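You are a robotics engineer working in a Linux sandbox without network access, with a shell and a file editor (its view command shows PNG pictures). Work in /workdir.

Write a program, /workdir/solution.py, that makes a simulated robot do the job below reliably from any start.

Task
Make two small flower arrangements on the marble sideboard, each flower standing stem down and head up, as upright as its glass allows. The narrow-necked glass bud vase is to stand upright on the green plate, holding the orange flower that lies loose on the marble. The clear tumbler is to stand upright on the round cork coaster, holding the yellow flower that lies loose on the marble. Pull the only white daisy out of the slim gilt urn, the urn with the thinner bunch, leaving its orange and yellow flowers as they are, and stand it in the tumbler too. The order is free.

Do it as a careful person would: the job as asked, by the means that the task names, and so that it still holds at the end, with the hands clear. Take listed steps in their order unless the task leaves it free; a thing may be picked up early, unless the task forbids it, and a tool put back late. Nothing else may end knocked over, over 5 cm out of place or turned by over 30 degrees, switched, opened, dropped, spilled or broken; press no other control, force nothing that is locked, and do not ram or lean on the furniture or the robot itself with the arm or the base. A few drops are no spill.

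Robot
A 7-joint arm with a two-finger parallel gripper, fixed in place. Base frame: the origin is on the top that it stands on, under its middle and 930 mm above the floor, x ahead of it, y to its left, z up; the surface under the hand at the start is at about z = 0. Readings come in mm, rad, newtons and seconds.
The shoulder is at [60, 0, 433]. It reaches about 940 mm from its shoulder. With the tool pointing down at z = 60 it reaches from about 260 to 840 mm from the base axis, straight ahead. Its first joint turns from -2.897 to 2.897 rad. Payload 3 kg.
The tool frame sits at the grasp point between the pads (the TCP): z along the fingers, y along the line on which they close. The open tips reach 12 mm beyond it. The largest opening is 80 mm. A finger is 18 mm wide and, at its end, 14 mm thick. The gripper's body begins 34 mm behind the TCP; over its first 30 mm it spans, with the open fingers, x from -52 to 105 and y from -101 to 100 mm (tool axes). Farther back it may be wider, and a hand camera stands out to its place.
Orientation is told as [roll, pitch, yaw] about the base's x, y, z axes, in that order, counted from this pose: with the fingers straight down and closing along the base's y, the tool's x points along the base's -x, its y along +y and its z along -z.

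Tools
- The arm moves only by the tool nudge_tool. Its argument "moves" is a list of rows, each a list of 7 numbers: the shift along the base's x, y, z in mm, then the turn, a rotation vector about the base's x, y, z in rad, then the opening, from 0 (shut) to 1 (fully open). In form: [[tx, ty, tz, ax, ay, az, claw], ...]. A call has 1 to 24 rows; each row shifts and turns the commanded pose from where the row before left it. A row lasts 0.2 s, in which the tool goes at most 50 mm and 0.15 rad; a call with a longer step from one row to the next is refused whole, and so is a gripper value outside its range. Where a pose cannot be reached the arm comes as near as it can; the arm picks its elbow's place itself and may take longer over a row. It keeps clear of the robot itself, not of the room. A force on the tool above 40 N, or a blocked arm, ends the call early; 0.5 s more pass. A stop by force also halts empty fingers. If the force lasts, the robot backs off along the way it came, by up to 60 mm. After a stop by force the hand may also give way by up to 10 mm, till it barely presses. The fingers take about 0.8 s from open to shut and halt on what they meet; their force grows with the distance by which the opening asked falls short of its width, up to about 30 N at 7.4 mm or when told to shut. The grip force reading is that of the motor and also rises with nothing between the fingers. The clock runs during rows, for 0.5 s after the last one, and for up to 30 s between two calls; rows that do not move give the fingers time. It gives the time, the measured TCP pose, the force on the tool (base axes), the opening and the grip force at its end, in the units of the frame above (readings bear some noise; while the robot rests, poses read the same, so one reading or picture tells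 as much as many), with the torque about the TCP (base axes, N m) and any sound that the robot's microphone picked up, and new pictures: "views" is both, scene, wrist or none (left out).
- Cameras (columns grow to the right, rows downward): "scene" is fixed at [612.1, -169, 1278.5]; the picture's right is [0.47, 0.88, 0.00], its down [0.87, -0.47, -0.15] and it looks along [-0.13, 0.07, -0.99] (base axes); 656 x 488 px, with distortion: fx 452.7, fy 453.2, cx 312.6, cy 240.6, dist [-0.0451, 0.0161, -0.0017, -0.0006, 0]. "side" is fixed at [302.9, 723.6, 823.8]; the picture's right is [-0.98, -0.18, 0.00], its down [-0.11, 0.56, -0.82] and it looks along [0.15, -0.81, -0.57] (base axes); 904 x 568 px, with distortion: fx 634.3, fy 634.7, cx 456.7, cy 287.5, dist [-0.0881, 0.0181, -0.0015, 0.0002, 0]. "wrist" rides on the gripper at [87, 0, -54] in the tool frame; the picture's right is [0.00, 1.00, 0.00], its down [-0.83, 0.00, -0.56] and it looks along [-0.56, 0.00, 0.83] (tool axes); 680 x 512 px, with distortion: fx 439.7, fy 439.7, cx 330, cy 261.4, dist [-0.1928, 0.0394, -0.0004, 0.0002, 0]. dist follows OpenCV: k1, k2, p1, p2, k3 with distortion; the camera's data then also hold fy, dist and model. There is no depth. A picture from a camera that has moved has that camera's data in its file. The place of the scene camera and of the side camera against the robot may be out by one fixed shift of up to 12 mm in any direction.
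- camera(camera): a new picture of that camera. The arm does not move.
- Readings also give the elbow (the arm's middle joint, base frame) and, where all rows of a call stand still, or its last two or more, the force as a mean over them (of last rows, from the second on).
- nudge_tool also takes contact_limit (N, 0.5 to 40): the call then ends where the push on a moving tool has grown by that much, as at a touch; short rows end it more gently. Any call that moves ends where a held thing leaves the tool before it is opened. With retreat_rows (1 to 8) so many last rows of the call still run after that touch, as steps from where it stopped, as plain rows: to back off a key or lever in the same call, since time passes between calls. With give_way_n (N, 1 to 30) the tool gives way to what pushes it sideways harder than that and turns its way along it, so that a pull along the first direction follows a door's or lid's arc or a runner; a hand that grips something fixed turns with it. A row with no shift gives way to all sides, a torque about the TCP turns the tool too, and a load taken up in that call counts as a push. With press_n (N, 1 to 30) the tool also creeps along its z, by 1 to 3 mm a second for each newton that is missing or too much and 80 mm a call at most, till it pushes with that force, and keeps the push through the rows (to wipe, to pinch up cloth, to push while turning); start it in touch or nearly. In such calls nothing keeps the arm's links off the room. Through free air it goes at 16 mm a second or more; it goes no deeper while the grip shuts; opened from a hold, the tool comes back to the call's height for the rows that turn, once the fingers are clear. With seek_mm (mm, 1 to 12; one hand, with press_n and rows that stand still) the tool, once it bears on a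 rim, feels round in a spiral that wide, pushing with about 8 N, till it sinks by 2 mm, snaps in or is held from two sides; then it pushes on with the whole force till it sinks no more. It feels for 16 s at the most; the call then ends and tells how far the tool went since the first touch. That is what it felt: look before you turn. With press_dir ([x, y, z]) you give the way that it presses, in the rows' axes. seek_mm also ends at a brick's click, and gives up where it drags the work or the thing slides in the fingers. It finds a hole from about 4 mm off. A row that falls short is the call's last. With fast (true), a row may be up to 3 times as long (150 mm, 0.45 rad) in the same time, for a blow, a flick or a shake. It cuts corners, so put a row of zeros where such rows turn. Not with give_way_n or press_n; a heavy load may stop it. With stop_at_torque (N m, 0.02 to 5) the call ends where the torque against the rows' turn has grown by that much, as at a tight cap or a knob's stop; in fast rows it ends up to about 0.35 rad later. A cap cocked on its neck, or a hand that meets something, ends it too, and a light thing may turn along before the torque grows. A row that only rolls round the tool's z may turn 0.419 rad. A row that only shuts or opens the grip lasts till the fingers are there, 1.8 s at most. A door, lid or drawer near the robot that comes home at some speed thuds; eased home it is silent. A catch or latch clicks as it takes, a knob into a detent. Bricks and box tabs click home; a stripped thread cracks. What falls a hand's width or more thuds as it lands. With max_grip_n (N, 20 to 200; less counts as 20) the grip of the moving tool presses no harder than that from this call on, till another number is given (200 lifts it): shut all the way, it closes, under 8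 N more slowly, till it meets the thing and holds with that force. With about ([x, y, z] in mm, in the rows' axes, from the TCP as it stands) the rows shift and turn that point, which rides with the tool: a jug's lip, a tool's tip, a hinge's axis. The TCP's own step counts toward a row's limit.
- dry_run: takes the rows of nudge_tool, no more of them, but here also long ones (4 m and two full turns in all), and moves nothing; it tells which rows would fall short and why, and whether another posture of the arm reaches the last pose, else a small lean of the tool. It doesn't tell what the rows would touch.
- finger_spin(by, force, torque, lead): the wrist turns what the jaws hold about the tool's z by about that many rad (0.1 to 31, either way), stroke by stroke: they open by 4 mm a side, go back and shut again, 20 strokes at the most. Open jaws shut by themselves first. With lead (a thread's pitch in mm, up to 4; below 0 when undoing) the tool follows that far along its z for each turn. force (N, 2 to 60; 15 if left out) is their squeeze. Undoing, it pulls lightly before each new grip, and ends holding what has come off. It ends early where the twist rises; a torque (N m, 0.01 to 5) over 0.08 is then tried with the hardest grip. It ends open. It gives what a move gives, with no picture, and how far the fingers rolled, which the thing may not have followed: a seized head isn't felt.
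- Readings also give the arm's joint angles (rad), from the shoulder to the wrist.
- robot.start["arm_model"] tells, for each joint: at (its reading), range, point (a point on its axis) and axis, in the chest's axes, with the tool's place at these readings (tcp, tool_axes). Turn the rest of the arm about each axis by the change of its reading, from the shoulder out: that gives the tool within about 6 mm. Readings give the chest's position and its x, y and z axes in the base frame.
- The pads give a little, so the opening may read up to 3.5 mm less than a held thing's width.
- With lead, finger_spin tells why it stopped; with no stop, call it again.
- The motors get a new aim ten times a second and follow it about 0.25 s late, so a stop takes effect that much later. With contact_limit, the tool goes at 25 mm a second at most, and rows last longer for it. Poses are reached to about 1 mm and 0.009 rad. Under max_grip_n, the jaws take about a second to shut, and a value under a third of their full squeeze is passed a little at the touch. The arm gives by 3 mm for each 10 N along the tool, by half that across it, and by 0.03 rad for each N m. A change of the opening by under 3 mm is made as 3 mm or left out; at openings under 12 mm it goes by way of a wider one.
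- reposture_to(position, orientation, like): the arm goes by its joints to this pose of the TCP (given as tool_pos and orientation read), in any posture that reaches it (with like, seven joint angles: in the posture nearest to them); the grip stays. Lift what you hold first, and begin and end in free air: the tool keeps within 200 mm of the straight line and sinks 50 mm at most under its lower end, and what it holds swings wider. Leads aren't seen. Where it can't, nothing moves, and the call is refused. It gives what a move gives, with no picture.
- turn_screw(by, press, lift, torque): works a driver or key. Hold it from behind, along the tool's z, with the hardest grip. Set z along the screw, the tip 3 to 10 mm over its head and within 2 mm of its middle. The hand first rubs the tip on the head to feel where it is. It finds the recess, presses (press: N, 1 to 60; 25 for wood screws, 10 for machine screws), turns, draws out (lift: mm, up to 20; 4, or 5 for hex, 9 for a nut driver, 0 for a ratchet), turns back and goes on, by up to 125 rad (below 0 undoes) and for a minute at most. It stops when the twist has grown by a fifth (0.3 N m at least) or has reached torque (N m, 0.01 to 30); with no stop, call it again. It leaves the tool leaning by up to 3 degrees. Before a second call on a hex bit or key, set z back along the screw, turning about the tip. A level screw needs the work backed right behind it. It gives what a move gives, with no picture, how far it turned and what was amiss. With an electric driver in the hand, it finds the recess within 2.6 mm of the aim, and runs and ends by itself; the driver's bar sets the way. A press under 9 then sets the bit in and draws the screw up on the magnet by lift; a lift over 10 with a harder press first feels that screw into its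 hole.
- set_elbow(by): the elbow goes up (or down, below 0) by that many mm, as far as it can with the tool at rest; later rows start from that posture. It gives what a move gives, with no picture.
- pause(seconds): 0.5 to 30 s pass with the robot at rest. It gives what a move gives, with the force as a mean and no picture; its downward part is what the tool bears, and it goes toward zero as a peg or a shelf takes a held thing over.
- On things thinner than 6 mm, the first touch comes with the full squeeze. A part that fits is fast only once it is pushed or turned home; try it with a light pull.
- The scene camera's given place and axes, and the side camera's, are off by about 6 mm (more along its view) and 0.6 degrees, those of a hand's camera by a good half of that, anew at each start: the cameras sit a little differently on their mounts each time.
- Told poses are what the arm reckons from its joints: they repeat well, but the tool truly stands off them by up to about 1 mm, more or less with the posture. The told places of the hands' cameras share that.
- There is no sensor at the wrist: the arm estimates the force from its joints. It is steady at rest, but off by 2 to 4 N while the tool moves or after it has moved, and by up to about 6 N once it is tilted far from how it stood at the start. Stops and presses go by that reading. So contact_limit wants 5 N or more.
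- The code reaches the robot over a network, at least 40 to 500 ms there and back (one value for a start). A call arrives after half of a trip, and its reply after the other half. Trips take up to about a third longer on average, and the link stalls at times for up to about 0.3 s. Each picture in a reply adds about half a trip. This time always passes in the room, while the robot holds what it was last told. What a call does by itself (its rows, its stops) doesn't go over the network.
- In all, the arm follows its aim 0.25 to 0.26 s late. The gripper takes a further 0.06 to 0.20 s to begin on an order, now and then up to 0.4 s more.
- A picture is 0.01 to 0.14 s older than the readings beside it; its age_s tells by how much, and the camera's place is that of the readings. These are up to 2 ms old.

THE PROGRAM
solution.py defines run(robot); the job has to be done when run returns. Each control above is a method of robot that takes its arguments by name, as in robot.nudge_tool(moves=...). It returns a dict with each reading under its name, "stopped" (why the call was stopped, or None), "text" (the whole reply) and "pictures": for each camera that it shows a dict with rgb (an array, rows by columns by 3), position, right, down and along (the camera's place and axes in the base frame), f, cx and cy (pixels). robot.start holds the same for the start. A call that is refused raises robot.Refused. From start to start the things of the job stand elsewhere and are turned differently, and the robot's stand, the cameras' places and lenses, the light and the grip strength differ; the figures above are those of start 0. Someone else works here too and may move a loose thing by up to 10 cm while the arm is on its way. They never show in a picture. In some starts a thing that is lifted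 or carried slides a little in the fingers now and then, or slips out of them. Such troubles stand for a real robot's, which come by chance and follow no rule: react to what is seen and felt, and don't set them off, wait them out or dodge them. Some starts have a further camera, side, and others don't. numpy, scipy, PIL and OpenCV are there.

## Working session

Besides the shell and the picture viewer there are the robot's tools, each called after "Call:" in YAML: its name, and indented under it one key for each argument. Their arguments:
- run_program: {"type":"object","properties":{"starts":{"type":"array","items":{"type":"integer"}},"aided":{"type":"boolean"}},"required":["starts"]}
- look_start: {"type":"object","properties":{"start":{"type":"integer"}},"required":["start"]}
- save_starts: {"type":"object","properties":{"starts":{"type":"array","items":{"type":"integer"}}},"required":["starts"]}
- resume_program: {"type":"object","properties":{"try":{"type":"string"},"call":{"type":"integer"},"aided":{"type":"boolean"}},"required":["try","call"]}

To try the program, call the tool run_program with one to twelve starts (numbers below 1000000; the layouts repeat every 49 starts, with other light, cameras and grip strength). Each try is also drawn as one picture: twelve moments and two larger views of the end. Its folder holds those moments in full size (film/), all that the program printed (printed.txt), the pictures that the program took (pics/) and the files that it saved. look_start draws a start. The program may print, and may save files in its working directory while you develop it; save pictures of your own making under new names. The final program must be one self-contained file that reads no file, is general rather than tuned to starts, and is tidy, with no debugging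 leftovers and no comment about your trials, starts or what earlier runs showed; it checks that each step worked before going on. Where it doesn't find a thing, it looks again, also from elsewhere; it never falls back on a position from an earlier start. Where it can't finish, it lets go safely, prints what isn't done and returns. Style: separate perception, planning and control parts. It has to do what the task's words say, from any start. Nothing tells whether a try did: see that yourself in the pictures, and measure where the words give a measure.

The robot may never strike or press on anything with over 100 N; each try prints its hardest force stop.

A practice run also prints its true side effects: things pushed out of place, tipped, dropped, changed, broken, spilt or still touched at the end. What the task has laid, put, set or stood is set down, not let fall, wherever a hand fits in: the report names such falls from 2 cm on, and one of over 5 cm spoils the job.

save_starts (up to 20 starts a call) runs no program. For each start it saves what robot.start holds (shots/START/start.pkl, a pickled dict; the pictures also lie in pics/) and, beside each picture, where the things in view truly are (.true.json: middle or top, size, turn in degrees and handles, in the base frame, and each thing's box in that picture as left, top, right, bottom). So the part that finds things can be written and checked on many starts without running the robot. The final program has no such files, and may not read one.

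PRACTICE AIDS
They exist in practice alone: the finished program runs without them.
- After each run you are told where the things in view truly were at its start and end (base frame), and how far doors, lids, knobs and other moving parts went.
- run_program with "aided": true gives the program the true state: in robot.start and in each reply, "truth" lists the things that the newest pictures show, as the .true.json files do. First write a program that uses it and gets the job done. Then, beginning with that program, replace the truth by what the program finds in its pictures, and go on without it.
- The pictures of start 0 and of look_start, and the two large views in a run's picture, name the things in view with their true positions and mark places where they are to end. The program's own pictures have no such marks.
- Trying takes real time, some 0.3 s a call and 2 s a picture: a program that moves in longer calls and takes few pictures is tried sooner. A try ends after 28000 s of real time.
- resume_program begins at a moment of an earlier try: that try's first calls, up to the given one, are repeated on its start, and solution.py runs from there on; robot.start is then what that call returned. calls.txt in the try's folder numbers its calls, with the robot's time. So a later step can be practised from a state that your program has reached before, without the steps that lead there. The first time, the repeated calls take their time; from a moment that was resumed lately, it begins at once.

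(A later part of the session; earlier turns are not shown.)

```bash
cd /workdir && cat src/36_moves.py src/40_control.py
```

```text
# =============================================================================
# Planning: where to look from
# =============================================================================

CAMERA_AT, CAMERA_ALONG = np.array([86.7, 0.0, -53.7]), unit([-0.562, 0.0, 0.827])
AROUND = np.radians(np.arange(0, 360, 15))
SIGHT_PAST_FINGERS, SIGHT_PAST_BLOOM = 0.12, 0.39    # how far above the picture's middle to aim


def camera_pose(eye, along, right, raised=SIGHT_PAST_FINGERS):
    """The tool pose that puts the wrist camera at a point, sighting along a direction."""
    axes = tool_axes(along, right) @ tool_axes(turn(CLOSING, raised) @ CAMERA_ALONG, CLOSING).T
    return make_pose(axes, eye - axes @ CAMERA_AT)


def lookout_pose(azimuth):
    """A pose high and close to the robot's own axis, from which it sees as far as it can reach."""
    return camera_pose(heading(azimuth) * 280 + UP * 800, leaning(azimuth, 0.42), heading(azimuth), 0.15)


def look_options(layout, target, distance, hand, tilts, ignore=(), unlike=(), raised=SIGHT_PAST_FINGERS):
    """Poses from which the wrist camera sees a target with bare marble behind it.

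    Sights like those of some earlier views are avoided; things to ignore may be in the way of the sight.
    """
    room, sight_room = room_of(layout), room_of(layout, [*ignore, PLATE, COASTER])
    options = []
    for tilt, tilt_cost in tilts:
        for azimuth in AROUND[::2] if tilt else AROUND[:1]:
            along = leaning(azimuth, tilt)
            eye, ground = target - along * distance, target + along * target[2] / np.cos(tilt)
            if eye @ layout.marble.along < 60:
                continue
            line = np.linspace(eye, ground, 30)
            gap = min(sight_room.distance(line).min(), stand_distance(line).min() + 20)
            cost = tilt_cost + 3 * np.clip(1 - gap / 60, 0, 2) ** 2 + 3 * (not layout.marble.holds(ground, 30))
            cost += sum(8 * max(1 - angle_between(along, target - view.eye) / 0.7, 0) for view in unlike)
            for roll in AROUND[::3]:
                right = turn(along, roll) @ heading(azimuth + np.pi / 2)
                pose = camera_pose(eye, along, right, raised)
                same_roll = sum(0.5 * (1 + right @ view.pose[:3, 0]) for view in unlike[-2:])
                options.append(Manoeuvre([Leg(pose, room, hand)], cost + same_roll + 0.3 * (1 + pose[2, 2])))
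    return options


# =============================================================================
# Planning: moving a glass
# =============================================================================

APPROACH_OPENING = {VASE: 64.0, TUMBLER: 36.0}
SPINS = np.radians([0, 25, -25, 50, -50, 80, -80, 110, -110, 145, -145])
HOOK_DEPTH, HOOK_PULL = 16.0, 22.0      # how far a finger reaches past the tumbler's rim, and then draws it


@dataclass
class Grip:
    """The poses by which the open hand comes to shut on a glass, and the one in which it would hold it upright."""
    poses: list
    opening: float
    upright: np.ndarray
    cost: float


def pinch(axes, point):
    """The tool pose with some axes that has the middle of its pads at a point."""
    return make_pose(axes, point - axes[:, 2] * PAD_MIDDLE)


def glass_approach(glass, grip):
    """The two poses by which the open hand comes to a grip, and leaves it."""
    if glass is VASE:
        return shifted(grip, -grip[:3, 2] * 50 + UP * 20), shifted(grip, -grip[:3, 2] * 25)
    return shifted(grip, -grip[:3, 2] * 30 + UP * 40), shifted(grip, UP * 30)


def on_wall(foot, axes, outward):
    """The tool pose, near some axes, that holds the tumbler's wall on one side."""
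    axes = turn(np.cross(UP, outward), TUMBLER_TAPER) @ axes
    return pinch(axes, foot + outward * (TUMBLER.radius - 1.6) + UP * (TUMBLER.height - 11))


def plain_grips(glass, foot):
    """Grips on the vase's neck or the tumbler's wall, tilted so that the camera keeps looking down on the rim."""
    for azimuth, tilt in product(AROUND, np.radians([0, 15, 25, 35, 45, 55] + [68, 80] * (glass is VASE))):
        axes = tool_axes(leaning(azimuth, tilt), heading(azimuth - np.pi / 2))
        on_neck = pinch(axes, foot + UP * (glass.height - 20))
        for pose in [on_neck] if glass is VASE else [on_wall(foot, axes, side * axes[:, 1]) for side in (1, -1)]:
            yield Grip([*glass_approach(glass, pose), pose], APPROACH_OPENING[glass], pose, 1.2 * (tilt - 0.2) ** 2)


def hooking_grips(foot):
    """Grips on a far-off tumbler: a finger hooks the near rim and tips the glass into the wide open hand."""
    for aside, tilt, side in product(np.radians([0, 12, -12, 24, -24]), np.radians([38, 44]), (1, -1)):
        azimuth = bearing(foot - SHOULDER) + aside
        away, along = heading(azimuth), leaning(azimuth, tilt)
        axes = tool_axes(along, away * side)
        rim = foot + UP * TUMBLER.height - away * (TUMBLER.radius - 3.0)
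        hook = make_pose(axes, rim - axes[:, 1] * side * FULL_OPENING / 2 + along * (HOOK_DEPTH - TIP_REACH))
        poses = [shifted(hook, shift) for shift in (UP * 60 - away * 25, UP * 35, 0.0, -away * HOOK_PULL)]
        yield Grip(poses, FULL_OPENING, on_wall(foot, tool_axes(-UP, away * side), -away), 4.0)


def glass_picks(layout, glass, goal):
    """Legs: those of a grip, and the glass lifted."""
    foot, contents = layout.places[glass], layout.kinds_in(glass)
    whole_room, room, free_room = room_of(layout), room_of(layout, [glass]), room_of(layout, [glass, *contents])
    options = []
    for grip in [*plain_grips(glass, foot), *(hooking_grips(foot) if glass is TUMBLER and not contents else ())]:
        open_hand, full_hand = Hand(grip.opening), Hand(20.0, glass_load(layout, glass, grip.upright), near_top=True)
        at_goal = min(spin_cost(spin) + stretch_cost(greatest_bend(carried(grip.upright, foot, goal, spin)))
                      for spin in SPINS)
        legs = [Leg(pose, room if k else whole_room, open_hand) for k, pose in enumerate(grip.poses)]
        lifted = Leg(shifted(grip.poses[-1], UP * 20), free_room, full_hand)
        options.append(Manoeuvre(legs + [lifted], grip.cost + at_goal / 2, grip))
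    return options


def spin_cost(spin):
    return 0.15 * spin ** 2


def carried(pose, foot, place, spin):
    """The tool's pose once the foot of the glass that it holds is at a place, spun about the upright."""
    return shifted(turned_about(pose, about_z(spin), foot), place - foot)


def glass_carries(layout, glass, held, load, pose, goal):
    """Ways to carry a glass upright to a goal, best low and over bare marble; held is its frame in the tool frame.

    Some first draw it back, from afar or from under a bunch.
    The last four legs: over the goal, set down, and two by which the open hand leaves.
    """
    carrying, setting, leaving = Hand(20.0, load, near_top=True), Hand(20.0), Hand(APPROACH_OPENING[glass])
    aloft = [glass, *layout.kinds_in(glass)]
    room, low_room = room_of(layout, aloft), room_of(layout, [*aloft, PLATE, COASTER])
    clutter = room_of(layout, [*aloft, SUPPORT[glass]])
    axis, foot = (pose @ held)[:3, 2:].T
    upright, across = turned_about(pose, turn_between(axis, UP), foot), unit(np.cross(goal - foot, UP))
    options = []
    for spin in SPINS:
        down = carried(upright, foot, goal, spin)
        far, near = glass_approach(glass, down)
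        ending = [Leg(down, room, setting), Leg(near, room, leaving), Leg(far, room, leaving)]
        if not np.isfinite(least_cost(Manoeuvre(ending))):
            continue
        for height, detour, drawn in product((40.0, 80.0, 125.0, 185.0), (0, 70, -70, 140, -140), (0, 50, 170)):
            start, end = at_height(foot - heading(bearing(pose[:3, 2])) * drawn, height), at_height(goal, height)
            middle = (start + end) / 2 + across * detour
            route = [start, (start + middle) / 2, middle, (middle + end) / 2, end]
            legs = [Leg(carried(upright, foot, place, spin * k / 4), room if drawn and not k else low_room, carrying)
                    for k, place in enumerate(route)]
            cost = spin_cost(spin) + (height - 40) / 25 + (abs(detour) + drawn) / 150
            below = np.linspace([foot, *route[:-1]], route, 4) * [1, 1, 0] + UP * 10
            cost += 5 * (not layout.marble.holds(middle, 60)) + 8 * np.mean(clutter.distance(below) < 45)
            options.append(Manoeuvre([Leg(pose, low_room, setting)] + legs + ending, cost))
    return options


def held_frame(grip, foot):
    """The frame of a glass in that of the tool that holds it."""
    return np.linalg.inv(shifted(grip.upright, -foot))


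def plan_glass_pick(layout, glass, goal, now, failed=()):
    """The pick from which a glass can best be carried to a goal."""
    def carry(pick):
        held, load = held_frame(pick.note, layout.places[glass]), glass_load(layout, glass, pick.note.upright)
        return cheapest(glass_carries(layout, glass, held, load, pick.poses[-1], goal), pick.last_joints, stay=True)
    return best_with_sequel(ranked(shunning(glass_picks(layout, glass, goal), failed), now, 16), carry)


# =============================================================================
# Planning: moving a flower
# =============================================================================

STEM_OPENING = 32.0
OPEN_TIPS = np.array([(x, side * (STEM_OPENING / 2 + 14), TIP_REACH) for x in (-9, 9) for side in (-1, 1)])
DAISY_HOLD_IN_URN = 218.0
HOVER = 4.0     # the height of a stem's tip over a glass's floor while it is moved sideways


@dataclass(frozen=True)
class Seat:
    """How a flower is brought to rest in its glass. Radii count towards the wall that it leans on."""
    tip_radius: float
    lean: float
    way_in: tuple       # the tip's radius above the glass, low in it, and before the last slow stretch


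# The straight yellow flower stays up by the tumbler's wall if no gap is left there: it is eased a little beyond it.
# The daisy's bent stem is steady only across the tumbler, with its tip in the floor's far corner and its bend down.
SEATS = {ORANGE: Seat(0.0, 0.0, (0.0, 0.0, 0.0)),
         YELLOW: Seat(33.7, 0.055, (12.0, 20.0, 27.0)),
         DAISY: Seat(-30.5, 0.68, (-4.0, -25.0, -29.0))}
AS_PICKED = Flower.pointing(YELLOW, [-YELLOW.hold, 0, PAD_MIDDLE], heading(0), UP).frame


@dataclass
class Stance:
    """A flower as it is to stand, and the way from its glass's axis to the wall that it rests on."""
    flower: Flower
    out: np.ndarray
    cost: float = 0.0


def stem_picks(layout, flower):
    """Picks of a flower that lies, or leans in a glass, with the camera on the side of its head.

    Legs: before the stem, at it, and two by which the flower comes free of the marble or the glass.
    """
    glass, stem = layout.holder_of(flower), flower.upper_axis
    room, hand = room_of(layout, [flower.kind]), Hand(STEM_OPENING, near_top=glass is None)
    square = tool_axes(-np.cross(stem, np.cross(UP, stem)), np.cross(stem, UP))
    rolls = np.radians([0, 12, -12, 24, -24]) if glass is None else wrap(AROUND)
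    options = []
    for pitch in np.radians([0, 10, -10, 20]):
        for roll in rolls:
            for nearer in (0.0, 10.0):
                axes = turn(stem, roll) @ turn(square[:, 1], -pitch) @ square
                grip = pinch(axes, flower.at(flower.kind.hold - nearer))
                tips = to_base(grip, OPEN_TIPS)
                raised = max((layout.surface(tips) + 2.0 - tips[:, 2]).max(), 0.0)
                if raised > 5.0:
                    continue
                grip = shifted(grip, -axes[:, 2] * raised)
                full = Hand(5.0, NO_LOAD if glass else flower_load(flower.in_frame(grip)), near_top=True)
                loose = shifted(grip, flower.axis * 22 + UP * 6 if glass else UP * 35)
                free = shifted(loose, UP * (glass.depth if glass else 35))
                legs = [Leg(shifted(grip, -axes[:, 2] * 70), room, hand), Leg(grip, room, hand),
                        Leg(loose, room, hand), Leg(free, room, full)]
                cost = 12 * pitch ** 2 + (8 if glass is None else 1) * roll ** 2 + nearer / 10 + raised / 3
                options.append(Manoeuvre(legs, cost))
    return options


def urn_picks(layout, daisy):
    """Picks of the daisy's stem from over the middle of the bunch, with the camera on top.

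    Legs: before the stem, at it, drawn out of the holder, above the bunch.
    """
    room, hand = room_of(layout, [DAISY]), Hand(STEM_OPENING)
    options = []
    for aside in np.radians([0, 8, -8, 16, -16, 25, -25]):
        azimuth = bearing(daisy.frame[:3, 0]) + aside
        for pitch in np.radians([30, 34, 38, 42]):
            along = leaning(azimuth, np.pi / 2 - pitch)
            grip = pinch(tool_axes(along, np.cross(along, daisy.upper_axis)), daisy.at(DAISY_HOLD_IN_URN))
            lifts = [HOLDER_TOP - HOLDER_FLOOR + 15, BUNCH_TOP - HOLDER_FLOOR + 25]
            shifts = [UP * 14 - heading(azimuth) * 35, 0.0] + [UP * lift for lift in lifts]
            legs = [Leg(shifted(grip, shift), room, hand) for shift in shifts]
            options.append(Manoeuvre(legs, 3 * aside ** 2 + 6 * (pitch - np.radians(30))))
    return options


def plan_flower_pick(layout, flower, now, failed=()):
    picks = urn_picks if layout.holder_of(flower) is SLIM_URN else stem_picks
    return cheapest(shunning(picks(layout, flower), failed), now)


def realigned(poses, old, new):
    """Poses that were planned round one estimate of a flower, moved to another."""
    hold = old.at(old.kind.hold)
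    matrix, shift = turn_between(old.upper_axis, new.upper_axis), new.at(new.kind.hold) - hold
    return [shifted(turned_about(pose, matrix, hold), shift) for pose in poses]


def pinched(held):
    """A flower in the tool frame, once the closing pads have turned and pushed its stem into their plane."""
    stem = held.upper_axis
    between = held.head + stem * ((UP * PAD_MIDDLE - held.head) @ stem)
    motion = turned_about(np.eye(4), turn_between(stem, stem * [1, 0, 1]), between)
    return held.moved(shifted(motion, -between * [0, 1, 0]))


def crowding(layout, flower):
    """How unwelcome it is that a flower in the tumbler is so near to the other one, or to the vase."""
    low, cost = np.linspace(0, 100, 11), 0.0
    for other in (layout.flowers[kind] for kind in layout.kinds_in(TUMBLER)):
        stems = np.linalg.norm(flower.at(low)[:, None] - other.at(low), axis=-1).min()
        cost += 20 * max(1 - stems / 28, 0) ** 2 + 3 * (max(95 - level_gap(flower.head, other.head), 0) / 20) ** 2
    if layout.knows(VASE):
        cost += 6 * max(1 - level_gap(flower.head, layout.places[VASE]) / 260, 0) ** 2
    return cost + 4 * (not layout.marble.holds(flower.head, 60))


def stances(layout, held):
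    """The ways in which a held flower may stand in its glass; the yellow one best with the pads square to the wall."""
    kind, glass, seat = held.kind, GLASS_FOR[held.kind], SEATS[held.kind]
    floor = layout.places[glass] + UP * glass.floor
    fingers = bearing(held.frame[2, :2])
    found = []
    for azimuth in AROUND:
        out = heading(azimuth)
        tip, axis = floor + out * seat.tip_radius, -leaning(azimuth + np.pi, seat.lean)
        for spin in np.radians([0, 15, -15, 40, -40, 180, 165, -165, 140, -140]) if kind is YELLOW else [fingers]:
            flower = Flower.pointing(kind, tip, axis, heading(azimuth + spin - fingers))
            cost = crowding(layout, flower) if glass is TUMBLER else 0.0
            found.append(Stance(flower, out, cost + 14 * np.sin(spin) ** 2 * (kind is YELLOW)))
    return found


def insertion(layout, held, stance, rooms=None):
    """Legs: the tip above the glass, low in it, hovering over its floor, and at its place."""
    kind, seat = held.kind, SEATS[held.kind]
    room, open_room = rooms or insertion_rooms(layout, kind)
    down = stance.flower.frame @ np.linalg.inv(held.frame)
    above, low, hovering = (shifted(down, stance.out * (radius - seat.tip_radius) + UP * height)
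                            for radius, height in zip(seat.way_in, (GLASS_FOR[kind].depth + 24, 14.0, HOVER)))
    full, upper = Hand(5.0, flower_load(held), True), Hand(5.0, flower_load(held, kind.hold))
    legs = [Leg(above, open_room, full), Leg(low, open_room, full), Leg(hovering, room, upper), Leg(down, room, upper)]
    return Manoeuvre(legs, stance.cost, stance)


def insertion_rooms(layout, kind):
    return room_of(layout, [kind]), room_of(layout, [kind, GLASS_FOR[kind], PLATE, COASTER])


def retreats(layout, kind, pose):
    """Ways for the open hand to leave a flower; the yellow one back and down, from under a head that might sink."""
    room, hand, options = room_of(layout, [kind]), Hand(), []
    back = -pose[:3, 2]
    if kind is not YELLOW:
        clear = shifted(pose, back * 75)
        for rise in (130.0, 90.0, 50.0):
            legs = [Leg(stop, room, hand) for stop in (pose, clear, shifted(clear, UP * rise))]
            options.append(Manoeuvre(legs, (130 - rise) / 60))
        return options
    for sink in (45.0, 25.0, 0.0):
        clear = shifted(pose, heading(bearing(back)) * 75 - UP * sink)
        for aside in (0.0, 0.35, -0.35, 0.7, -0.7):
            for length in (140.0, 100.0, 60.0, 10.0):
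                away = shifted(clear, heading(bearing(back) + aside) * length)
                legs = [Leg(stop, room, hand) for stop in (pose, clear, away, shifted(away, UP * (130 + sink)))]
                options.append(Manoeuvre(legs, 2 * aside ** 2 + (45 - sink) / 30 + (140 - length) / 50))
    return options


def plan_insertion(layout, held, now):
    """The best way to stand a held flower in its glass and to get away; the daisy leaves room for the others."""
    def later(flowers):
        after = replace(layout, flowers=flowers)
        return sum(effort(after, kind, now) for kind in (YELLOW, ORANGE)) / 2 if held.kind is DAISY else 0.0

    def sequel(option):
        retreat = cheapest(retreats(layout, held.kind, option.poses[-1]), option.last_joints, stay=True)
        return retreat and replace(retreat, cost=retreat.cost + later({**layout.flowers, DAISY: option.note.flower}))
    rooms = insertion_rooms(layout, held.kind)
    options = [insertion(layout, held, stance, rooms) for stance in stances(layout, held)]
    count = len(AROUND) if held.kind is DAISY else 10
    return best_with_sequel(ranked(options, now, count), sequel, 0.3 + later(layout.flowers))


def effort(layout, kind, now):
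    """What it will cost to pick up a marigold and to stand it in its glass, if that is yet to be done."""
    if not layout.knows(kind) or not layout.knows(GLASS_FOR[kind]) or layout.is_done(kind):
        return 0.0
    others = replace(layout, flowers={other: flower for other, flower in layout.flowers.items() if other is not kind})
    plans = plan_flower_pick(layout, layout.flowers[kind], now), plan_insertion(others, Flower(kind, AS_PICKED), now)
    return sum(plan.cost if plan else 40.0 for plan in plans)


def lay_downs(layout, held):
    """Ways to lay a held flower on the bare marble. Legs: above its place, at it, the open hand risen."""
    room, full, empty = room_of(layout), Hand(5.0, flower_load(held), near_top=True), Hand(STEM_OPENING)
    in_tool, span = tool_axes(held.head - held.tip, CLOSING), norm(held.head - held.tip)
    options = []
    for tip in Chart.over(layout.marble, 90.0).points.reshape(-1, 3) + UP * STEM_RADIUS:
        for azimuth in AROUND[::3]:
            chord = heading(azimuth) * span + UP * (RESTING_HEAD - STEM_RADIUS)
            if layout.marble.holds([tip, tip + chord], 90).all():
                axes = tool_axes(chord, heading(azimuth - np.pi / 2)) @ in_tool.T
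                down = make_pose(axes, tip - axes @ held.tip)
                above = shifted(down, UP * 70)
                options.append(Manoeuvre([Leg(above, room, full), Leg(down, room, full), Leg(above, room, empty)]))
    return options


# =============================================================================
# Control: the robot's calls
# =============================================================================

TOUCH_FORCE, BUMP_FORCE = 6.0, 9.0
EMPTY_OPENING = 0.5


class Setback(Exception):
    """A step did not go as planned."""


class Arm:
    """Moves the tool and keeps the newest readings."""

    def __init__(self, robot):
        self.robot = robot
        self.reading = robot.start
        self.asked_opening = FULL_OPENING

    @property
    def pose(self):
        axes = Rotation.from_euler('xyz', self.reading['orientation']).as_matrix() @ TOOL_DOWN
        return make_pose(axes, self.reading['tool_pos'])

    @property
    def joints(self):
        return np.array(self.reading['joint angles'], float)

    @property
    def opening(self):
        return float(self.reading['opening'])

    @property
    def grips(self):
        return self.asked_opening == 0 and self.opening > EMPTY_OPENING

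    def send(self, steps, views='none', **limits):
        """Runs steps (shift and turn) as rows, and tells why they stopped early, if they did."""
        rows = [[float(v) for v in step] + [self.asked_opening / FULL_OPENING] for step in steps]
        for first in range(0, len(rows), 24):
            self.reading = self.robot.nudge_tool(moves=rows[first:first + 24], views=views, **limits)
            if self.reading['stopped']:
                return self.reading['stopped']
        return None

    def glide(self, poses, step=25.0, contact=None):
        """Moves straight from pose to pose; with contact, a push of so many newtons ends the move."""
        steps, before = [], self.pose
        for goal in poses:
            for pose in poses_between(before, goal, step, min(step / 250, 0.14)):
                steps.append([*(pose[:3, 3] - before[:3, 3]), *rotvec(pose[:3, :3] @ before[:3, :3].T)])
                before = pose
        return self.send(steps, **({} if contact is None else {'contact_limit': contact}))

    def move(self, poses, step=25.0, contact=None):
        """Like glide, where nothing should end the move early."""
        stop = self.glide(poses, step, contact)
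        if stop:
            raise Setback(f'a move ended early ({stop})')

    def touch(self, pose, step=2.5):
        """Moves towards a pose, and tells whether something was met on the way."""
        return bool(self.glide([pose], step, TOUCH_FORCE))

    def set_opening(self, opening):
        if opening != self.asked_opening:
            self.asked_opening = opening
            self.send(np.zeros((3, 6)))

    def hop(self, joints):
        pose = tool_pose(joints)
        angles = Rotation.from_matrix(pose[:3, :3] @ TOOL_DOWN).as_euler('xyz')
        try:
            self.reading = self.robot.reposture_to(position=pose[:3, 3].tolist(), orientation=angles.tolist(),
                                                   like=joints.tolist())
        except self.robot.Refused:
            return self.glide([tool_pose(q) for q in np.linspace(self.joints, joints, 7)[1:]], 40.0)
        return self.reading['stopped']

    def travel(self, way):
        """Follows a way by the joints; if something stops the arm, it goes back to where it last was free."""
        for joints in short_hops(way):
            before = self.joints
            if stop := self.hop(joints):
                self.hop(before)
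                raise Setback(f'a move ended early ({stop})')

    def picture(self, camera):
        self.send(np.zeros((1, 6)), views=camera)
        return self.reading['pictures'][camera]
```

```bash
cd /workdir && cat src/32_room.py src/26_held.py; cat x/devwrap.py; cat t46.py; cat x/slip.py; cat x/early.py; cat ds.py; cat sumr.sh
```

```text
# =============================================================================
# Planning: clearance
# =============================================================================

# Balls that cover the arm: link, centre in the link's frame, radius.
ARM_BALLS = np.array([
    (0, 0, -65, 0, 66), (1, 0, 0, 65, 66), (1, 0, -60, 30, 66), (1, 0, -130, 0, 64), (1, 0, -190, 0, 62),
    (2, 0, 0, -80, 62), (2, 35, 25, -40, 62), (2, 82, 55, 0, 64),
    (3, 0, 0, 55, 64), (3, -40, 45, 25, 62), (3, -82, 100, 0, 62),
    (4, 0, 0, -235, 62), (4, 0, 30, -190, 56), (4, 0, 65, -145, 44), (4, 0, 85, -100, 38), (4, 0, 88, -55, 40),
    (4, 0, 80, 0, 58), (4, 0, 35, 0, 54),
    (5, 0, 0, 5, 54), (5, 45, 12, 0, 54), (5, 88, 38, 0, 52), (5, 88, -15, 0, 50)], float)
ARM_LINKS = ARM_BALLS[:, 0].astype(int)
TRUNK_BALLS, LIMB_BALLS, WRIST_BALLS = slice(0, 5), slice(0, 16), slice(13, None)

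# Balls that cover the gripper's body and its camera, in the tool frame.
PALM_BALLS = np.array(
    [(0, y, -52, 21) for y in np.linspace(-84, 84, 7)] + [(0, y, -84, 28) for y in np.linspace(-78, 78, 5)]
    + [(-36, 0, -60, 27), (92, 0, -65, 22), (56, 0, -82, 13), (0, 0, -135, 48), (0, -62, -128, 32), (0, 75, -112, 22)])
FULL_OPENING = 80.0
PAD_MIDDLE, TIP_REACH = 3.0, 12.0   # how far beyond the TCP the middles and the ends of the pads lie
NO_LOAD = np.zeros((0, 4))

# The robot's own stand, foot and camera pole.
STAND_MIDDLE, STAND_HALF = np.array([-22.0, 42.0, 0.0]), np.array([175.0, 175.0, 102.0])
POLE_AT, POLE_RADIUS = np.array([-150.0, 170.0]), 30.0
FOOT_BALLS = np.array([(25, 0, 150, 115), (60, 0, 240, 70), (60, 0, 310, 68), (60, 0, 380, 66)], float)
CEILING = 1120.0


class Hand:
    """The gripper at some opening, with what it holds, as balls in the tool frame."""

    def __init__(self, opening=FULL_OPENING, load=NO_LOAD, near_top=False):
        half = opening / 2
        fingers = [(0, side * (half + 7), 3, 11.5) for side in (1, -1)]
        fingers += [(0, side * (half + 15), -18, 15) for side in (1, -1)]
        self.balls = np.vstack([PALM_BALLS, fingers, load])
        self.top_slack = np.zeros(len(self.balls))
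        self.top_slack[len(PALM_BALLS):] = 25.0 if near_top else 0.0


class Room:
    """What the arm must keep off: rings about upright axes, rods, the marble and the wall."""

    def __init__(self, rings=(), rods=(), wall=None):
        self.rings = np.array(rings, np.float32).reshape(-1, 7)   # x, y, inner, outer, low, high, rounding
        self.rods = np.array(rods, np.float32).reshape(-1, 7)     # one end, other end, radius
        self.wall = wall                                          # normal into the room, offset

    def distance(self, points):
        """From points to the nearest thing that stands on the marble or behind it."""
        points = np.asarray(points, np.float32)
        x, y, z = (points[..., k, None] for k in range(3))
        nearest = CEILING - points[..., 2]
        if self.wall is not None:
            nearest = np.minimum(nearest, points @ self.wall[0] - self.wall[1])
        if len(self.rings):
            cx, cy, inner, outer, low, high, rounding = self.rings.T
            out = np.sqrt((x - cx) ** 2 + (y - cy) ** 2)
            side = np.maximum(np.where(inner > 0, inner, -outer) - out, out - outer)
            over = np.maximum(low - z, z - high)
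            gap = np.sqrt(np.maximum(side, 0) ** 2 + np.maximum(over, 0) ** 2) + np.minimum(np.maximum(side, over), 0)
            nearest = np.minimum(nearest, (gap - rounding).min(axis=-1))
        if len(self.rods):
            ax, ay, az, bx, by, bz, radius = self.rods.T
            x, y, z, bx, by, bz = x - ax, y - ay, z - az, bx - ax, by - ay, bz - az
            part = np.clip((x * bx + y * by + z * bz) / (bx * bx + by * by + bz * bz + 1e-6), 0, 1)
            gap = np.sqrt((x - part * bx) ** 2 + (y - part * by) ** 2 + (z - part * bz) ** 2)
            nearest = np.minimum(nearest, (gap - radius).min(axis=-1))
        return nearest


def stand_distance(points):
    beyond = np.abs(points - STAND_MIDDLE) - STAND_HALF
    box = np.linalg.norm(np.maximum(beyond, 0), axis=-1) + np.minimum(beyond.max(-1), 0)
    return np.minimum(box, np.linalg.norm(points[..., :2] - POLE_AT, axis=-1) - POLE_RADIUS)


def ball_gap(centres, radii, other_centres, other_radii):
    """The least gap between two sets of balls, for each of n postures."""
    squared = ((centres ** 2).sum(-1)[:, :, None] + (other_centres ** 2).sum(-1)[:, None, :]
               - 2 * centres @ other_centres.transpose(0, 2, 1))
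    return (np.sqrt(np.maximum(squared, 0)) - radii[:, None] - other_radii).min(axis=(1, 2))


def hand_clearance(centres, room, hand):
    free = np.minimum(np.minimum(room.distance(centres), stand_distance(centres)), centres[..., 2] + hand.top_slack)
    return (free - hand.balls[:, 3]).min(axis=-1)


def ball_centres(joints, hand):
    """Where the balls of the arm and those of the hand are, for each posture."""
    axes, origins = link_frames(joints)
    arm = origins[:, ARM_LINKS] + np.einsum('nkij,kj->nki', axes[:, ARM_LINKS], ARM_BALLS[:, 1:4])
    return arm, origins[:, 6:7] + hand.balls[:, :3] @ axes[:, 6].transpose(0, 2, 1)


def clearance(joints, room, hand):
    """The free space in mm round the arm and round the hand, for each posture."""
    arm, tool = ball_centres(joints, hand)
    radii, foot = ARM_BALLS[:, 4], FOOT_BALLS[None, :, :3]
    arm_free = (np.minimum(np.minimum(room.distance(arm), stand_distance(arm)), arm[..., 2]) - radii).min(axis=1)
    arm_free = np.minimum.reduce([
        arm_free, ball_gap(arm[:, WRIST_BALLS], radii[WRIST_BALLS], arm[:, TRUNK_BALLS], radii[TRUNK_BALLS]),
        ball_gap(arm[:, WRIST_BALLS], radii[WRIST_BALLS], foot, FOOT_BALLS[:, 3])])
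    hand_free = np.minimum.reduce([
        hand_clearance(tool, room, hand), ball_gap(tool, hand.balls[:, 3], foot, FOOT_BALLS[:, 3]),
        ball_gap(tool, hand.balls[:, 3], arm[:, LIMB_BALLS], radii[LIMB_BALLS] - 12)])
    return arm_free, hand_free


def robot_outline(joints, opening):
    """Convex bodies that cover what a camera may see of the robot."""
    fingers = [(0, side * (opening / 2 + out), z, radius) for side in (1, -1)
               for out, z, radius in ((6, 5, 12), (7, -5, 13), (14, -16, 15), (22, -27, 16))]
    hand = Hand(opening)
    hand.balls = np.vstack([PALM_BALLS, fingers])
    arm, tool = ball_centres(joints, hand)
    balls = [*zip(arm[0], ARM_BALLS[:, 4] + 8), *zip(tool[0], hand.balls[:, 3])]
    balls += zip(FOOT_BALLS[:, :3], FOOT_BALLS[:, 3])
    stand = STAND_MIDDLE + (STAND_HALF + 8) * list(product(np.linspace(-1, 1, 5), np.linspace(-1, 1, 5), (0, 1)))
    return [ball_points(centre, radius) for centre, radius in balls] + [stand]


def urn_outlines(layout):
    return [np.vstack([ball_points(centre, rounding)
                       for z in (low, high) for centre in circle_points(place + UP * z, outer, 16)])
            for urn, place in layout.urns.items() for _, outer, low, high, rounding in urn.rings]


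def room_of(layout, without=()):
    """The obstacles of a layout, but for the named things."""
    rings, rods = [], []
    for thing, place in [*layout.urns.items(), *layout.places.items()]:
        if thing not in without:
            rings += [(place[0], place[1], inner, outer, low + place[2], high + place[2], rounding)
                      for inner, outer, low, high, rounding in thing.rings]
    for kind, flower in layout.flowers.items():
        if kind not in without:
            stands = layout.holder_of(flower) in SUPPORT
            low, knee = flower.at([TUMBLER.height * stands, kind.knee])
            leaves, head = flower.at([kind.length - LEAF_DEPTH + 8, kind.length])
            rods += [(*low, *knee, STEM_RADIUS), (*knee, *head, STEM_RADIUS), (*leaves, *head, 14.0),
                     (*head, *head, HEAD_RADIUS + (3 if stands else -5))]
    marble = layout.marble
    sconce = (marble.along * (layout.urns[SLIM_URN] @ marble.along + SCONCE_AT[0])
              + marble.outward * (marble.back + SCONCE_AT[1]))
    return Room(rings + [(*sconce[:2], *SCONCE_RING)], rods, (marble.outward, marble.back + MIRROR_FRAME))


def blind_room(marble):
    """What is kept clear of till the urns are found: all but a narrow space high round the robot."""
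    sconce = -420 * marble.along - 375 * marble.outward
    rings = [(0, 0, 260, 1500, 0, 450, 20), (0, 0, 490, 1500, 0, 1500, 20), (*sconce[:2], *SCONCE_RING)]
    return Room(rings, wall=(marble.outward, min(marble.back + MIRROR_FRAME + 20, -400)))


def glass_load(layout, glass, pose):
    """Balls, in the frame of a tool pose, that cover a glass and the heads of the flowers in it."""
    foot = layout.places[glass]
    if glass is VASE:
        balls = [(foot + UP * z, r) for z, r in ((55, 36), (100, 18))]
        balls += [(p, 14) for p in circle_points(foot + UP * 13, 22, 6)]
    else:
        balls = [(p, 19) for z in (18, 72) for p in circle_points(foot + UP * z, 23, 7)]
    heads = [(layout.flowers[kind].head, HEAD_RADIUS - 8) for kind in layout.kinds_in(glass)]
    return np.array([(*to_local(pose, centre), radius) for centre, radius in heads + balls])


def flower_load(held, beyond=0.0):
    """Balls that cover a flower given in the tool frame, from some distance along its stem on."""
    stem = held.at(np.arange(beyond + 3, held.kind.hold - 10, 14.0))
    return np.vstack([np.column_stack([stem, np.full(len(stem), 3.0)]), [*held.head, HEAD_RADIUS - 8]])


# =============================================================================
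# Perception: a flower in the hand
# =============================================================================

def edge_field(view, kind):
    """The edges of a picture, as vectors of twice their angle: the same whichever side is the lighter."""
    light = blurred(np.log((view.rgb[:, :, 2] if kind is DAISY else view.rgb[:, :, :2].mean(axis=2)) + 0.05), 1.0)
    slope = cv2.Scharr(light, -1, 1, 0, scale=1 / 32) + 1j * cv2.Scharr(light, -1, 0, 1, scale=1 / 32)
    edges = slope ** 2 / (np.abs(slope) ** 2 + 0.015 ** 2)
    return np.dstack([edges.real, edges.imag]).astype(np.float32)


def disc_near(view, point):
    """The middle pixel of a held daisy's disc, near some point; even in shade the disc has next to no blue."""
    red, _, blue = cv2.split(blurred(view.rgb, 1.5))
    yellow = cv2.morphologyEx((blue < 0.19 * red).astype(np.uint8), cv2.MORPH_OPEN, np.ones((7, 7), np.uint8))
    _, _, stats, middles = cv2.connectedComponentsWithStats(yellow)
    size, near = 2 * DISC_RADIUS / view.mm_per_pixel(point), view.project(point)
    for (_, _, width, height, area), middle in zip(stats[1:], middles[1:]):
        if 0.65 * size < height < 1.5 * size and area > 0.55 * width * height and norm(middle - near) < size:
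            return middle
    return None


class HeadTracker:
    """Tells how a flower has slid between the pads since it was gripped, from the edges of its petals and its disc.

    A slide is a shift along the tool's x and z, a turn about its y and z at the pads' middle,
    and the share by which the head has widened between the fingers.
    """

    DOME, DOME_SUNK = np.array([35.0, 21.0, 13.0]), 5.0     # half sizes of a head between the fingers
    LEAST_EDGES, LEAST_MATCH = 50, 0.07

    def __init__(self, view, pose, held):
        self.held, self.slide = held, np.zeros(5)
        self.likely = np.array([1.6 if held.kind is DAISY else 4.0, 0.3, 0.12, 0.005, 0.03])
        self.camera = np.linalg.inv(pose) @ view.pose
        dome = pose @ make_pose(tool_axes(held.upper_axis, CLOSING), held.at(held.kind.length - self.DOME_SUNK))
        edges = edge_field(view, held.kind)
        colour = np.maximum(view.petal, view.marble * (held.kind is DAISY))
        pixels = np.argwhere((np.linalg.norm(edges, axis=2) > 0.6) & (blurred(colour, 1.5) > 0.25))[:, ::-1]
        eye, rays = to_local(dome, view.eye) / self.DOME, view.rays(pixels) @ dome[:3, :3] / self.DOME
        nearest = -(rays @ eye) / (rays ** 2).sum(axis=1)
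        inside = 1 - ((eye + rays * nearest[:, None]) ** 2).sum(axis=1)
        depth = nearest - np.sqrt(np.maximum(inside, 0) / (rays ** 2).sum(axis=1))
        keep = np.random.default_rng(3).permutation(np.flatnonzero(inside > -0.1))[:1500]
        self.points = to_local(pose, to_base(dome, (eye + rays * depth[:, None])[keep] * self.DOME))
        self.edges = edges[pixels[keep, 1], pixels[keep, 0]]
        top = to_base(pose, held.at(held.kind.length + DISC_RISE))
        pixel = disc_near(view, top) if held.kind is DAISY else None
        self.disc = None if pixel is None else to_local(pose, view.eye + view.rays(pixel) * norm(top - view.eye))

    @staticmethod
    def motions(slides):
        poses = np.tile(np.eye(4), (len(slides), 1, 1))
        poses[:, :3, :3] = Rotation.from_rotvec(slides[:, [2, 2, 3]] * [0, 1, 1]).as_matrix()
        poses[:, :3, 3] = slides[:, [0, 0, 1]] * [1, 0, 1] + (UP - poses[:, :3, 2]) * PAD_MIDDLE
        return poses

    def pixels(self, view, points, slides):
        poses = np.linalg.inv(self.camera) @ self.motions(slides)
        poses[:, :3, 1] *= 1 + slides[:, 4:]
        points = points @ poses[:, :3, :3].transpose(0, 2, 1) + poses[:, None, :3, 3]
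        return view.pixels(points[..., :2] / np.maximum(points[..., 2:], 1)).astype(np.float32)

    def matches(self, view, edges, slides, count=1500):
        found = cv2.remap(edges, self.pixels(view, self.points[:count], slides), None, cv2.INTER_LINEAR)
        return (found * self.edges[:count]).sum(axis=2).mean(axis=1)

    def best_slide(self, view, edges, disc):
        random = np.random.default_rng(4)
        slides = self.slide + np.vstack([np.zeros(5), random.normal(size=(3000, 5)) * self.likely * 1.3])
        for blur in (5.0, 3.5, 2.5, 1.5, 1.0, 0.7, 0.5):
            details = blurred(edges, blur) - blurred(edges, 4 * blur + 4)
            scores = self.matches(view, details, slides, 500 if blur > 2 else 1500)
            scores *= 1 - 0.015 * ((slides / self.likely) ** 2).sum(axis=1)
            if disc is not None:
                scores /= 1 + ((self.pixels(view, self.disc[None], slides)[:, 0, 1] - disc[1]) / (4 + blur)) ** 2
            kept = slides[np.argsort(-scores)[:int(2 + 3 * blur)]]
            shake = random.normal(size=(400, 5)) * random.random((400, 1)) * [0.2, 0.08, 0.008, 0.002, 0.01] * blur
            shake[:, 2] += shake[:, 0] * 0.013
            slides = np.vstack([kept, kept[random.integers(len(kept), size=400)] + shake])
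        return slides[0]

    def follow(self, view):
        """The flower in the tool frame as a new picture shows it, if it does."""
        if len(self.points) < self.LEAST_EDGES:
            return None
        edges, disc = edge_field(view, self.held.kind), None
        if self.disc is not None:
            last = to_base(view.pose @ np.linalg.inv(self.camera) @ self.motions(self.slide[None])[0], self.disc)
            disc = disc_near(view, last)
        if disc is None or abs(disc[1] - view.project(last)[1]) > 5.0:
            self.slide = self.best_slide(view, edges, disc)
        if disc is None and self.matches(view, edges, self.slide[None])[0] < self.LEAST_MATCH:
            return None
        return self.held.moved(self.motions(self.slide[None])[0])




# ---- development logging ----
import pickle, sys, time, traceback
np.set_printoptions(precision=1,suppress=True,linewidth=220)
_out=open('dev.txt','w'); _log=[]; _true={}; _J=[None]
def print(*a):
    _out.write(' '.join(str(x) for x in a)+'\n'); _out.flush()
def _t(): return _J[0].arm.reading['time_s']
def _truth(r):
    t=r.get('truth') if hasattr(r,'get') else None
    return [] if t is None else t['things'] if isinstance(t,dict) else t
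_KEEP=('bud vase','tumbler','side plate','coaster','silk daisy','spare silk marigold')
_pic=Arm.picture
def _picture(self,camera):
    p=_pic(self,camera); f=sys._getframe(2); names=[]
    while f and f.f_code.co_name not in('_attempt','run'): names.append(f.f_code.co_name); f=f.f_back
    names=[n for n in names if n not in('attempt','wrapped')]
    if _J[0] is None: _J[0]=sys._getframe(1).f_locals['self']
    j=_J[0]; th=[t for t in _truth(self.reading) if t['name'] in _KEEP]
    _log.append(dict(label=f'{len(_log)} '+'<'.join(names[:2]),camera=camera,pose=self.pose,opening=self.opening,joints=self.joints,things=th,t=_t(),
        held=j.layout.held and j.layout.held.name,flower=None if j.flower is None else j.flower.frame,mount=j.observer.mount.error.copy(),
        marble=j.layout.marble and (j.layout.marble.outward,j.layout.marble.front),urns={k.name:v for k,v in j.layout.urns.items()},places={k.name:v for k,v in j.layout.places.items()},flowers={k.name:v.frame for k,v in j.layout.flowers.items()}))
    print(f'   [{_log[-1]["label"]}] t {_t():.0f} open {self.opening}')
    for t in th:
        if t['name'] in _KEEP[:4] and ('centre' in t or t['name'] in _KEEP[2:4]):
            c=np.array(t.get('centre',t.get('top')),float); old=_true.get(t['name']); _true[t['name']]=c
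            if j.layout.held and j.layout.held.name==t['name']: print('      true in hand',to_local(self.pose,c),'tilt',t.get('tilt'))
            elif old is not None and level_gap(old,c)>2.5: print('      CHANGED',t['name'],old,'->',c,t.get('tilt'))
    return p
Arm.picture=_picture
def _wrap(cls,name,show):
    f=getattr(cls,name)
    def wrapped(self,*a,**k):
        r=f(self,*a,**k); show(self,r,*a,**k); return r
    setattr(cls,name,wrapped)
_N={VASE:'bud vase',TUMBLER:'tumbler',PLATE:'side plate',COASTER:'coaster'}
def _deg(f): return round(np.degrees(angle_between(f.axis,UP)),1)
def _near(p):
    th=[t for t in _log[-1]['things'] if 'silk' in t['name'] and 'centre' in t]
    if not th: return ''
    t=min(th,key=lambda t:norm(t['centre']-p)); return f"true tilt {t.get('tilt')} off {p-t['centre']}"
_wrap(Observer,'spot',lambda s,r,thing,view,reach=0: print('      spot',thing.name,r,s.layout.places[thing],'err',(s.layout.places[thing]-_true[_N[thing]])[:2] if _N[thing] in _true else ''))
_wrap(Observer,'lies_still',lambda s,r,*a: print('      lies_still',r))
_wrap(Observer,'shows_flower',lambda s,r,*a: print('      shows_flower',r))
_wrap(FlowerSearch,'best',lambda s,r,*a: print('      match',s.kind.name,s.holder and s.holder.name,len(s.views),f'{r[1]:.2f} {r[2]:.2f}',*(() if r[0] is None else ('tilt',_deg(r[0]),'tip',r[0].tip-(s.layout.floor_of(s.holder)[0] if s.holder else 0),_near(r[0].at(114.5)) if r[2]>.2 else ''))))
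_wrap(HeadTracker,'follow',lambda s,r,*a: print('      track',s.slide*[1,1,57.3,57.3,100],f'{s.matches(a[0],edge_field(a[0],s.held.kind),s.slide[None])[0]:.2f} tilt',r and _deg(r.moved(_J[0].arm.pose)),r and _near(r.moved(_J[0].arm.pose).at(114.5))))
_wrap(Arm,'touch',lambda s,r,*a: print('      touch',r,'short',round(norm(a[0][:3,3]-s.pose[:3,3]),1),s.reading['stopped'],s.reading['ft_force']))
_wrap(Looker,'begin',lambda s,r,m,what: (m.cost>2.5 or np.abs(s.arm.joints-m.joints).max()>.15) and print('      begin',what,f'cost {m.cost:.1f} posture off {np.abs(s.arm.joints-m.joints).max():.2f}'))
_att=Job.attempt
def _attempt(self,method,thing):
    print(f'{method.__name__} {getattr(thing,"name","")} t {_t():.0f} cpu {time.process_time():.0f} mount {self.observer.mount.error*[1,1,1,57,57,57]}')
    _att(self,method,thing)
Job.attempt=_attempt
def run(robot):
    j=Job(robot)
    try: j.run()
    except Exception: print(traceback.format_exc())
    finally: print('END t',_t()); pickle.dump(_log,open('log.pkl','wb'))
from ds import *
import sys
errs={B.VASE:[],B.TUMBLER:[]}
for r in sorted(glob.glob(sys.argv[1])):
    log=lg.read(r); last={}
    for k,e in enumerate(log[:-1]):
        if ('locate' in e['label'] or 'glass' in e['label']) and e['camera']=='wrist' and e['held'] is None:
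            o=obs(log[k+1]); v=None
            for g in (B.VASE,B.TUMBLER):
                if g in o.layout.places and not o.layout.kinds_in(g):
                    top=o.layout.places[g]+B.UP*g.height; v=v or view(e,o.mount)
                    if B.norm(v.project(top)-[330,240])<150 and B.norm(v.eye-top)<300:
                        last[g]=[x for x in last.get(g,[]) if B.norm(x[1]-top)<15][-2:]+[(v,top)]
                        t=time.time(); s=B.LeanSearch([x[0] for x in last[g]],o.layout,g); res=s.best(); a,m,u,c=s.debug
                        tilt=np.degrees(B.angle_between(a,B.UP)); errs[g].append((len(last[g]),tilt,m.min()))
                        if tilt>6 or m.min()<.6 or res: print(r[5:],e['label'],g.name,len(last[g]),'tilt %.1f'%tilt,(m*100).astype(int),'uneven %.0f'%u,c-top,res is not None,'%.2f'%(time.time()-t))
for g,x in errs.items():
    x=np.array(x)
    for n in (1,2,3): print(g.name,n,(x[:,0]==n).sum(),np.percentile(x[x[:,0]==n,1],[50,90,100]),np.percentile(x[x[:,0]==n,2]*100,[0,10,50]))

# induced loss of a held thing, to exercise the recovery paths
class _Slippy:
    def __init__(s,robot,plan): s.r=robot; s.start=robot.start; s.Refused=robot.Refused; s.plan=dict(plan); s.n=Counter()
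    def due(s):
        j=_J[0]; h=j and j.layout.held
        if not h or h not in s.plan: return False
        s.n[h]+=1
        return s.n[h]==s.plan[h]
    def lose(s):
        print('# LOSE',_J[0].layout.held.name,'at',_J[0].arm.pose[:3,3])
        s.r.nudge_tool(moves=[[0.]*6+[0.55]]*6,views='none'); r=dict(s.r.nudge_tool(moves=[[0.]*7]*5,views='none')); r['stopped']='the held thing left the tool'; return r
    def nudge_tool(s,moves,**k):
        if np.abs(np.array(moves)[:,:6]).max()>0 and s.due():
            s.r.nudge_tool(moves=moves[:max(1,len(moves)//2)] if len(moves)>8 else moves,**k); return s.lose()
        return s.r.nudge_tool(moves=moves,**k)
    def reposture_to(s,**k):
        r=s.r.reposture_to(**k)
        return s.lose() if s.due() else r
_run=run
def run(robot):
    k=int(abs(robot.start['pictures']['scene']['position'][0])*10)
    plans=[{TUMBLER:1,YELLOW:1,DAISY:5},{VASE:2,ORANGE:2,DAISY:2},{TUMBLER:2,YELLOW:4,ORANGE:7},{VASE:1,DAISY:8,YELLOW:7}]
    print('# plan',k%4,{t.name:n for t,n in plans[k%4].items()})
    _run(_Slippy(robot,plans[k%4]))
_send=Arm.send
def _s(self,steps,views='none',**k):
    r=_send(self,steps,views,**k)
    if _J[0] and _J[0].layout.held in SUPPORT: print('      send',len(steps),'sum',np.sum(steps,axis=0)[:3],'->',self.pose[:3,3],'z',self.pose[:3,2]*100,'foot',_J[0].foot,'open',self.opening,'grip',self.reading['grip_force'],self.reading['ft_force'],r, '|',self.reading['text'][-200:] if r else '')
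    return r
Arm.send=_s
MOST_STEPS=3
import base as B, numpy as np, cv2, glob, pickle, time, lg
from dev import load
from truelay import true_layout
np.set_printoptions(precision=1,suppress=True,linewidth=220)
def shot_view(i,cam='scene'):
    s=pickle.load(open(f'shots/{i}/start.pkl','rb')); v=B.View(s['pictures'][cam]); return v.without(B.robot_outline(np.array(s['joint angles']),80))
def view(e,mount=None):
    v=load(e['file'],B.View,(mount or B.Mount()) if e['camera']=='wrist' else None)
    if 'joints' in e: q=e['joints']
    else:
        P=B.postures(e['pose']); q=P[np.argmin(np.abs(P[:,2])+0.3*np.abs(P[:,4]))]
    return v.without(B.robot_outline(q,e['opening']))
RUNS=['runs/017_start%d'%i for i in range(1,7)]+['runs/016_start1','runs/016_start2']
def num(r): return int(r.split('start')[1])
SURV=[r for r in sorted(glob.glob('runs/018_start*'),key=num)]+RUNS[:6]
def survey_views(r,mount=None):
    log=lg.read(r); seen={}
    for e in log:
        if e['label'][:5] in('looko','scene') and e['label'] not in seen: seen[e['label']]=e
    return [view(e,mount) for e in seen.values()]
def true_mount(r):
    m=B.Mount(); m.error=pickle.load(open('mounts.pkl','rb'))[r]; m.pose=m.correction(m.error); return m
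def show(v,gain=170,gamma=1.0):
    return (255*np.clip(v.rgb*gain/255,0,1)**gamma).astype(np.uint8)[:,:,::-1].copy()
def dots(im,v,pts,col=(255,0,255),s=1,off=(0,0)):
    for p in v.project(np.atleast_2d(pts)): cv2.circle(im,tuple(((p-off+.5)*s).astype(int)),1,col,-1)
def zoom(v,centre,half,size=460,gamma=1.0):
    c=v.project(centre); h=int(half/v.mm_per_pixel(centre)); im=show(v,gamma=gamma); off=c.astype(int)-h
    im=cv2.copyMakeBorder(im,900,900,900,900,0)[off[1]+900:off[1]+900+2*h,off[0]+900:off[0]+900+2*h]; s=size/(2*h)
    return cv2.resize(im,(size,size),interpolation=cv2.INTER_CUBIC),dict(s=s,off=off)
def layout_of(e):
    T={t.name:t for t in B.THINGS+(B.SWAY,)}
    return B.Layout(B.Marble(*e['marble']),{T[k]:v for k,v in e['urns'].items()},{T[k]:v for k,v in e['places'].items()},{T[k]:B.Flower(T[k],v) for k,v in e['flowers'].items()})
def obs(e):
    o=B.Observer(); o.layout=layout_of(e); o.mount.error=e['mount']; o.mount.pose=o.mount.correction(e['mount']); return o
def leg_gaps(m): return [round(float(B.hand_clearance(B.to_base(l.pose,l.hand.balls[:,:3]),l.room,l.hand))) for l in m.legs]
#!/bin/sh
# summary of one run number
python3 t16.py "runs/$1_*" | awk '{print $1,$5,"D"$7$8,"Y"$11$12,"O",$15}' | tr '\n' ';'; echo
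grep -H "Setback\|Not done\|Trace" runs/$1_*/dev.txt | sed 's/runs.//; s/.dev.txt//' | cut -c1-150 | uniq -c
grep -H CHANGED runs/$1_*/dev.txt | python3 -c "
import sys,re,numpy as np
for l in sys.stdin:
    n=[float(x) for x in re.findall(r'-?\d+\.?\d*',l.split('CHANGED')[1])]
    a,b=np.array(n[:3]),np.array(n[3:6]); d=np.hypot(*(a-b)[:2])
    if d>7: print(l[5:17],l.split('CHANGED')[1].strip(),round(d),'reach',round(np.hypot(b[0]-60,b[1])))
"
```

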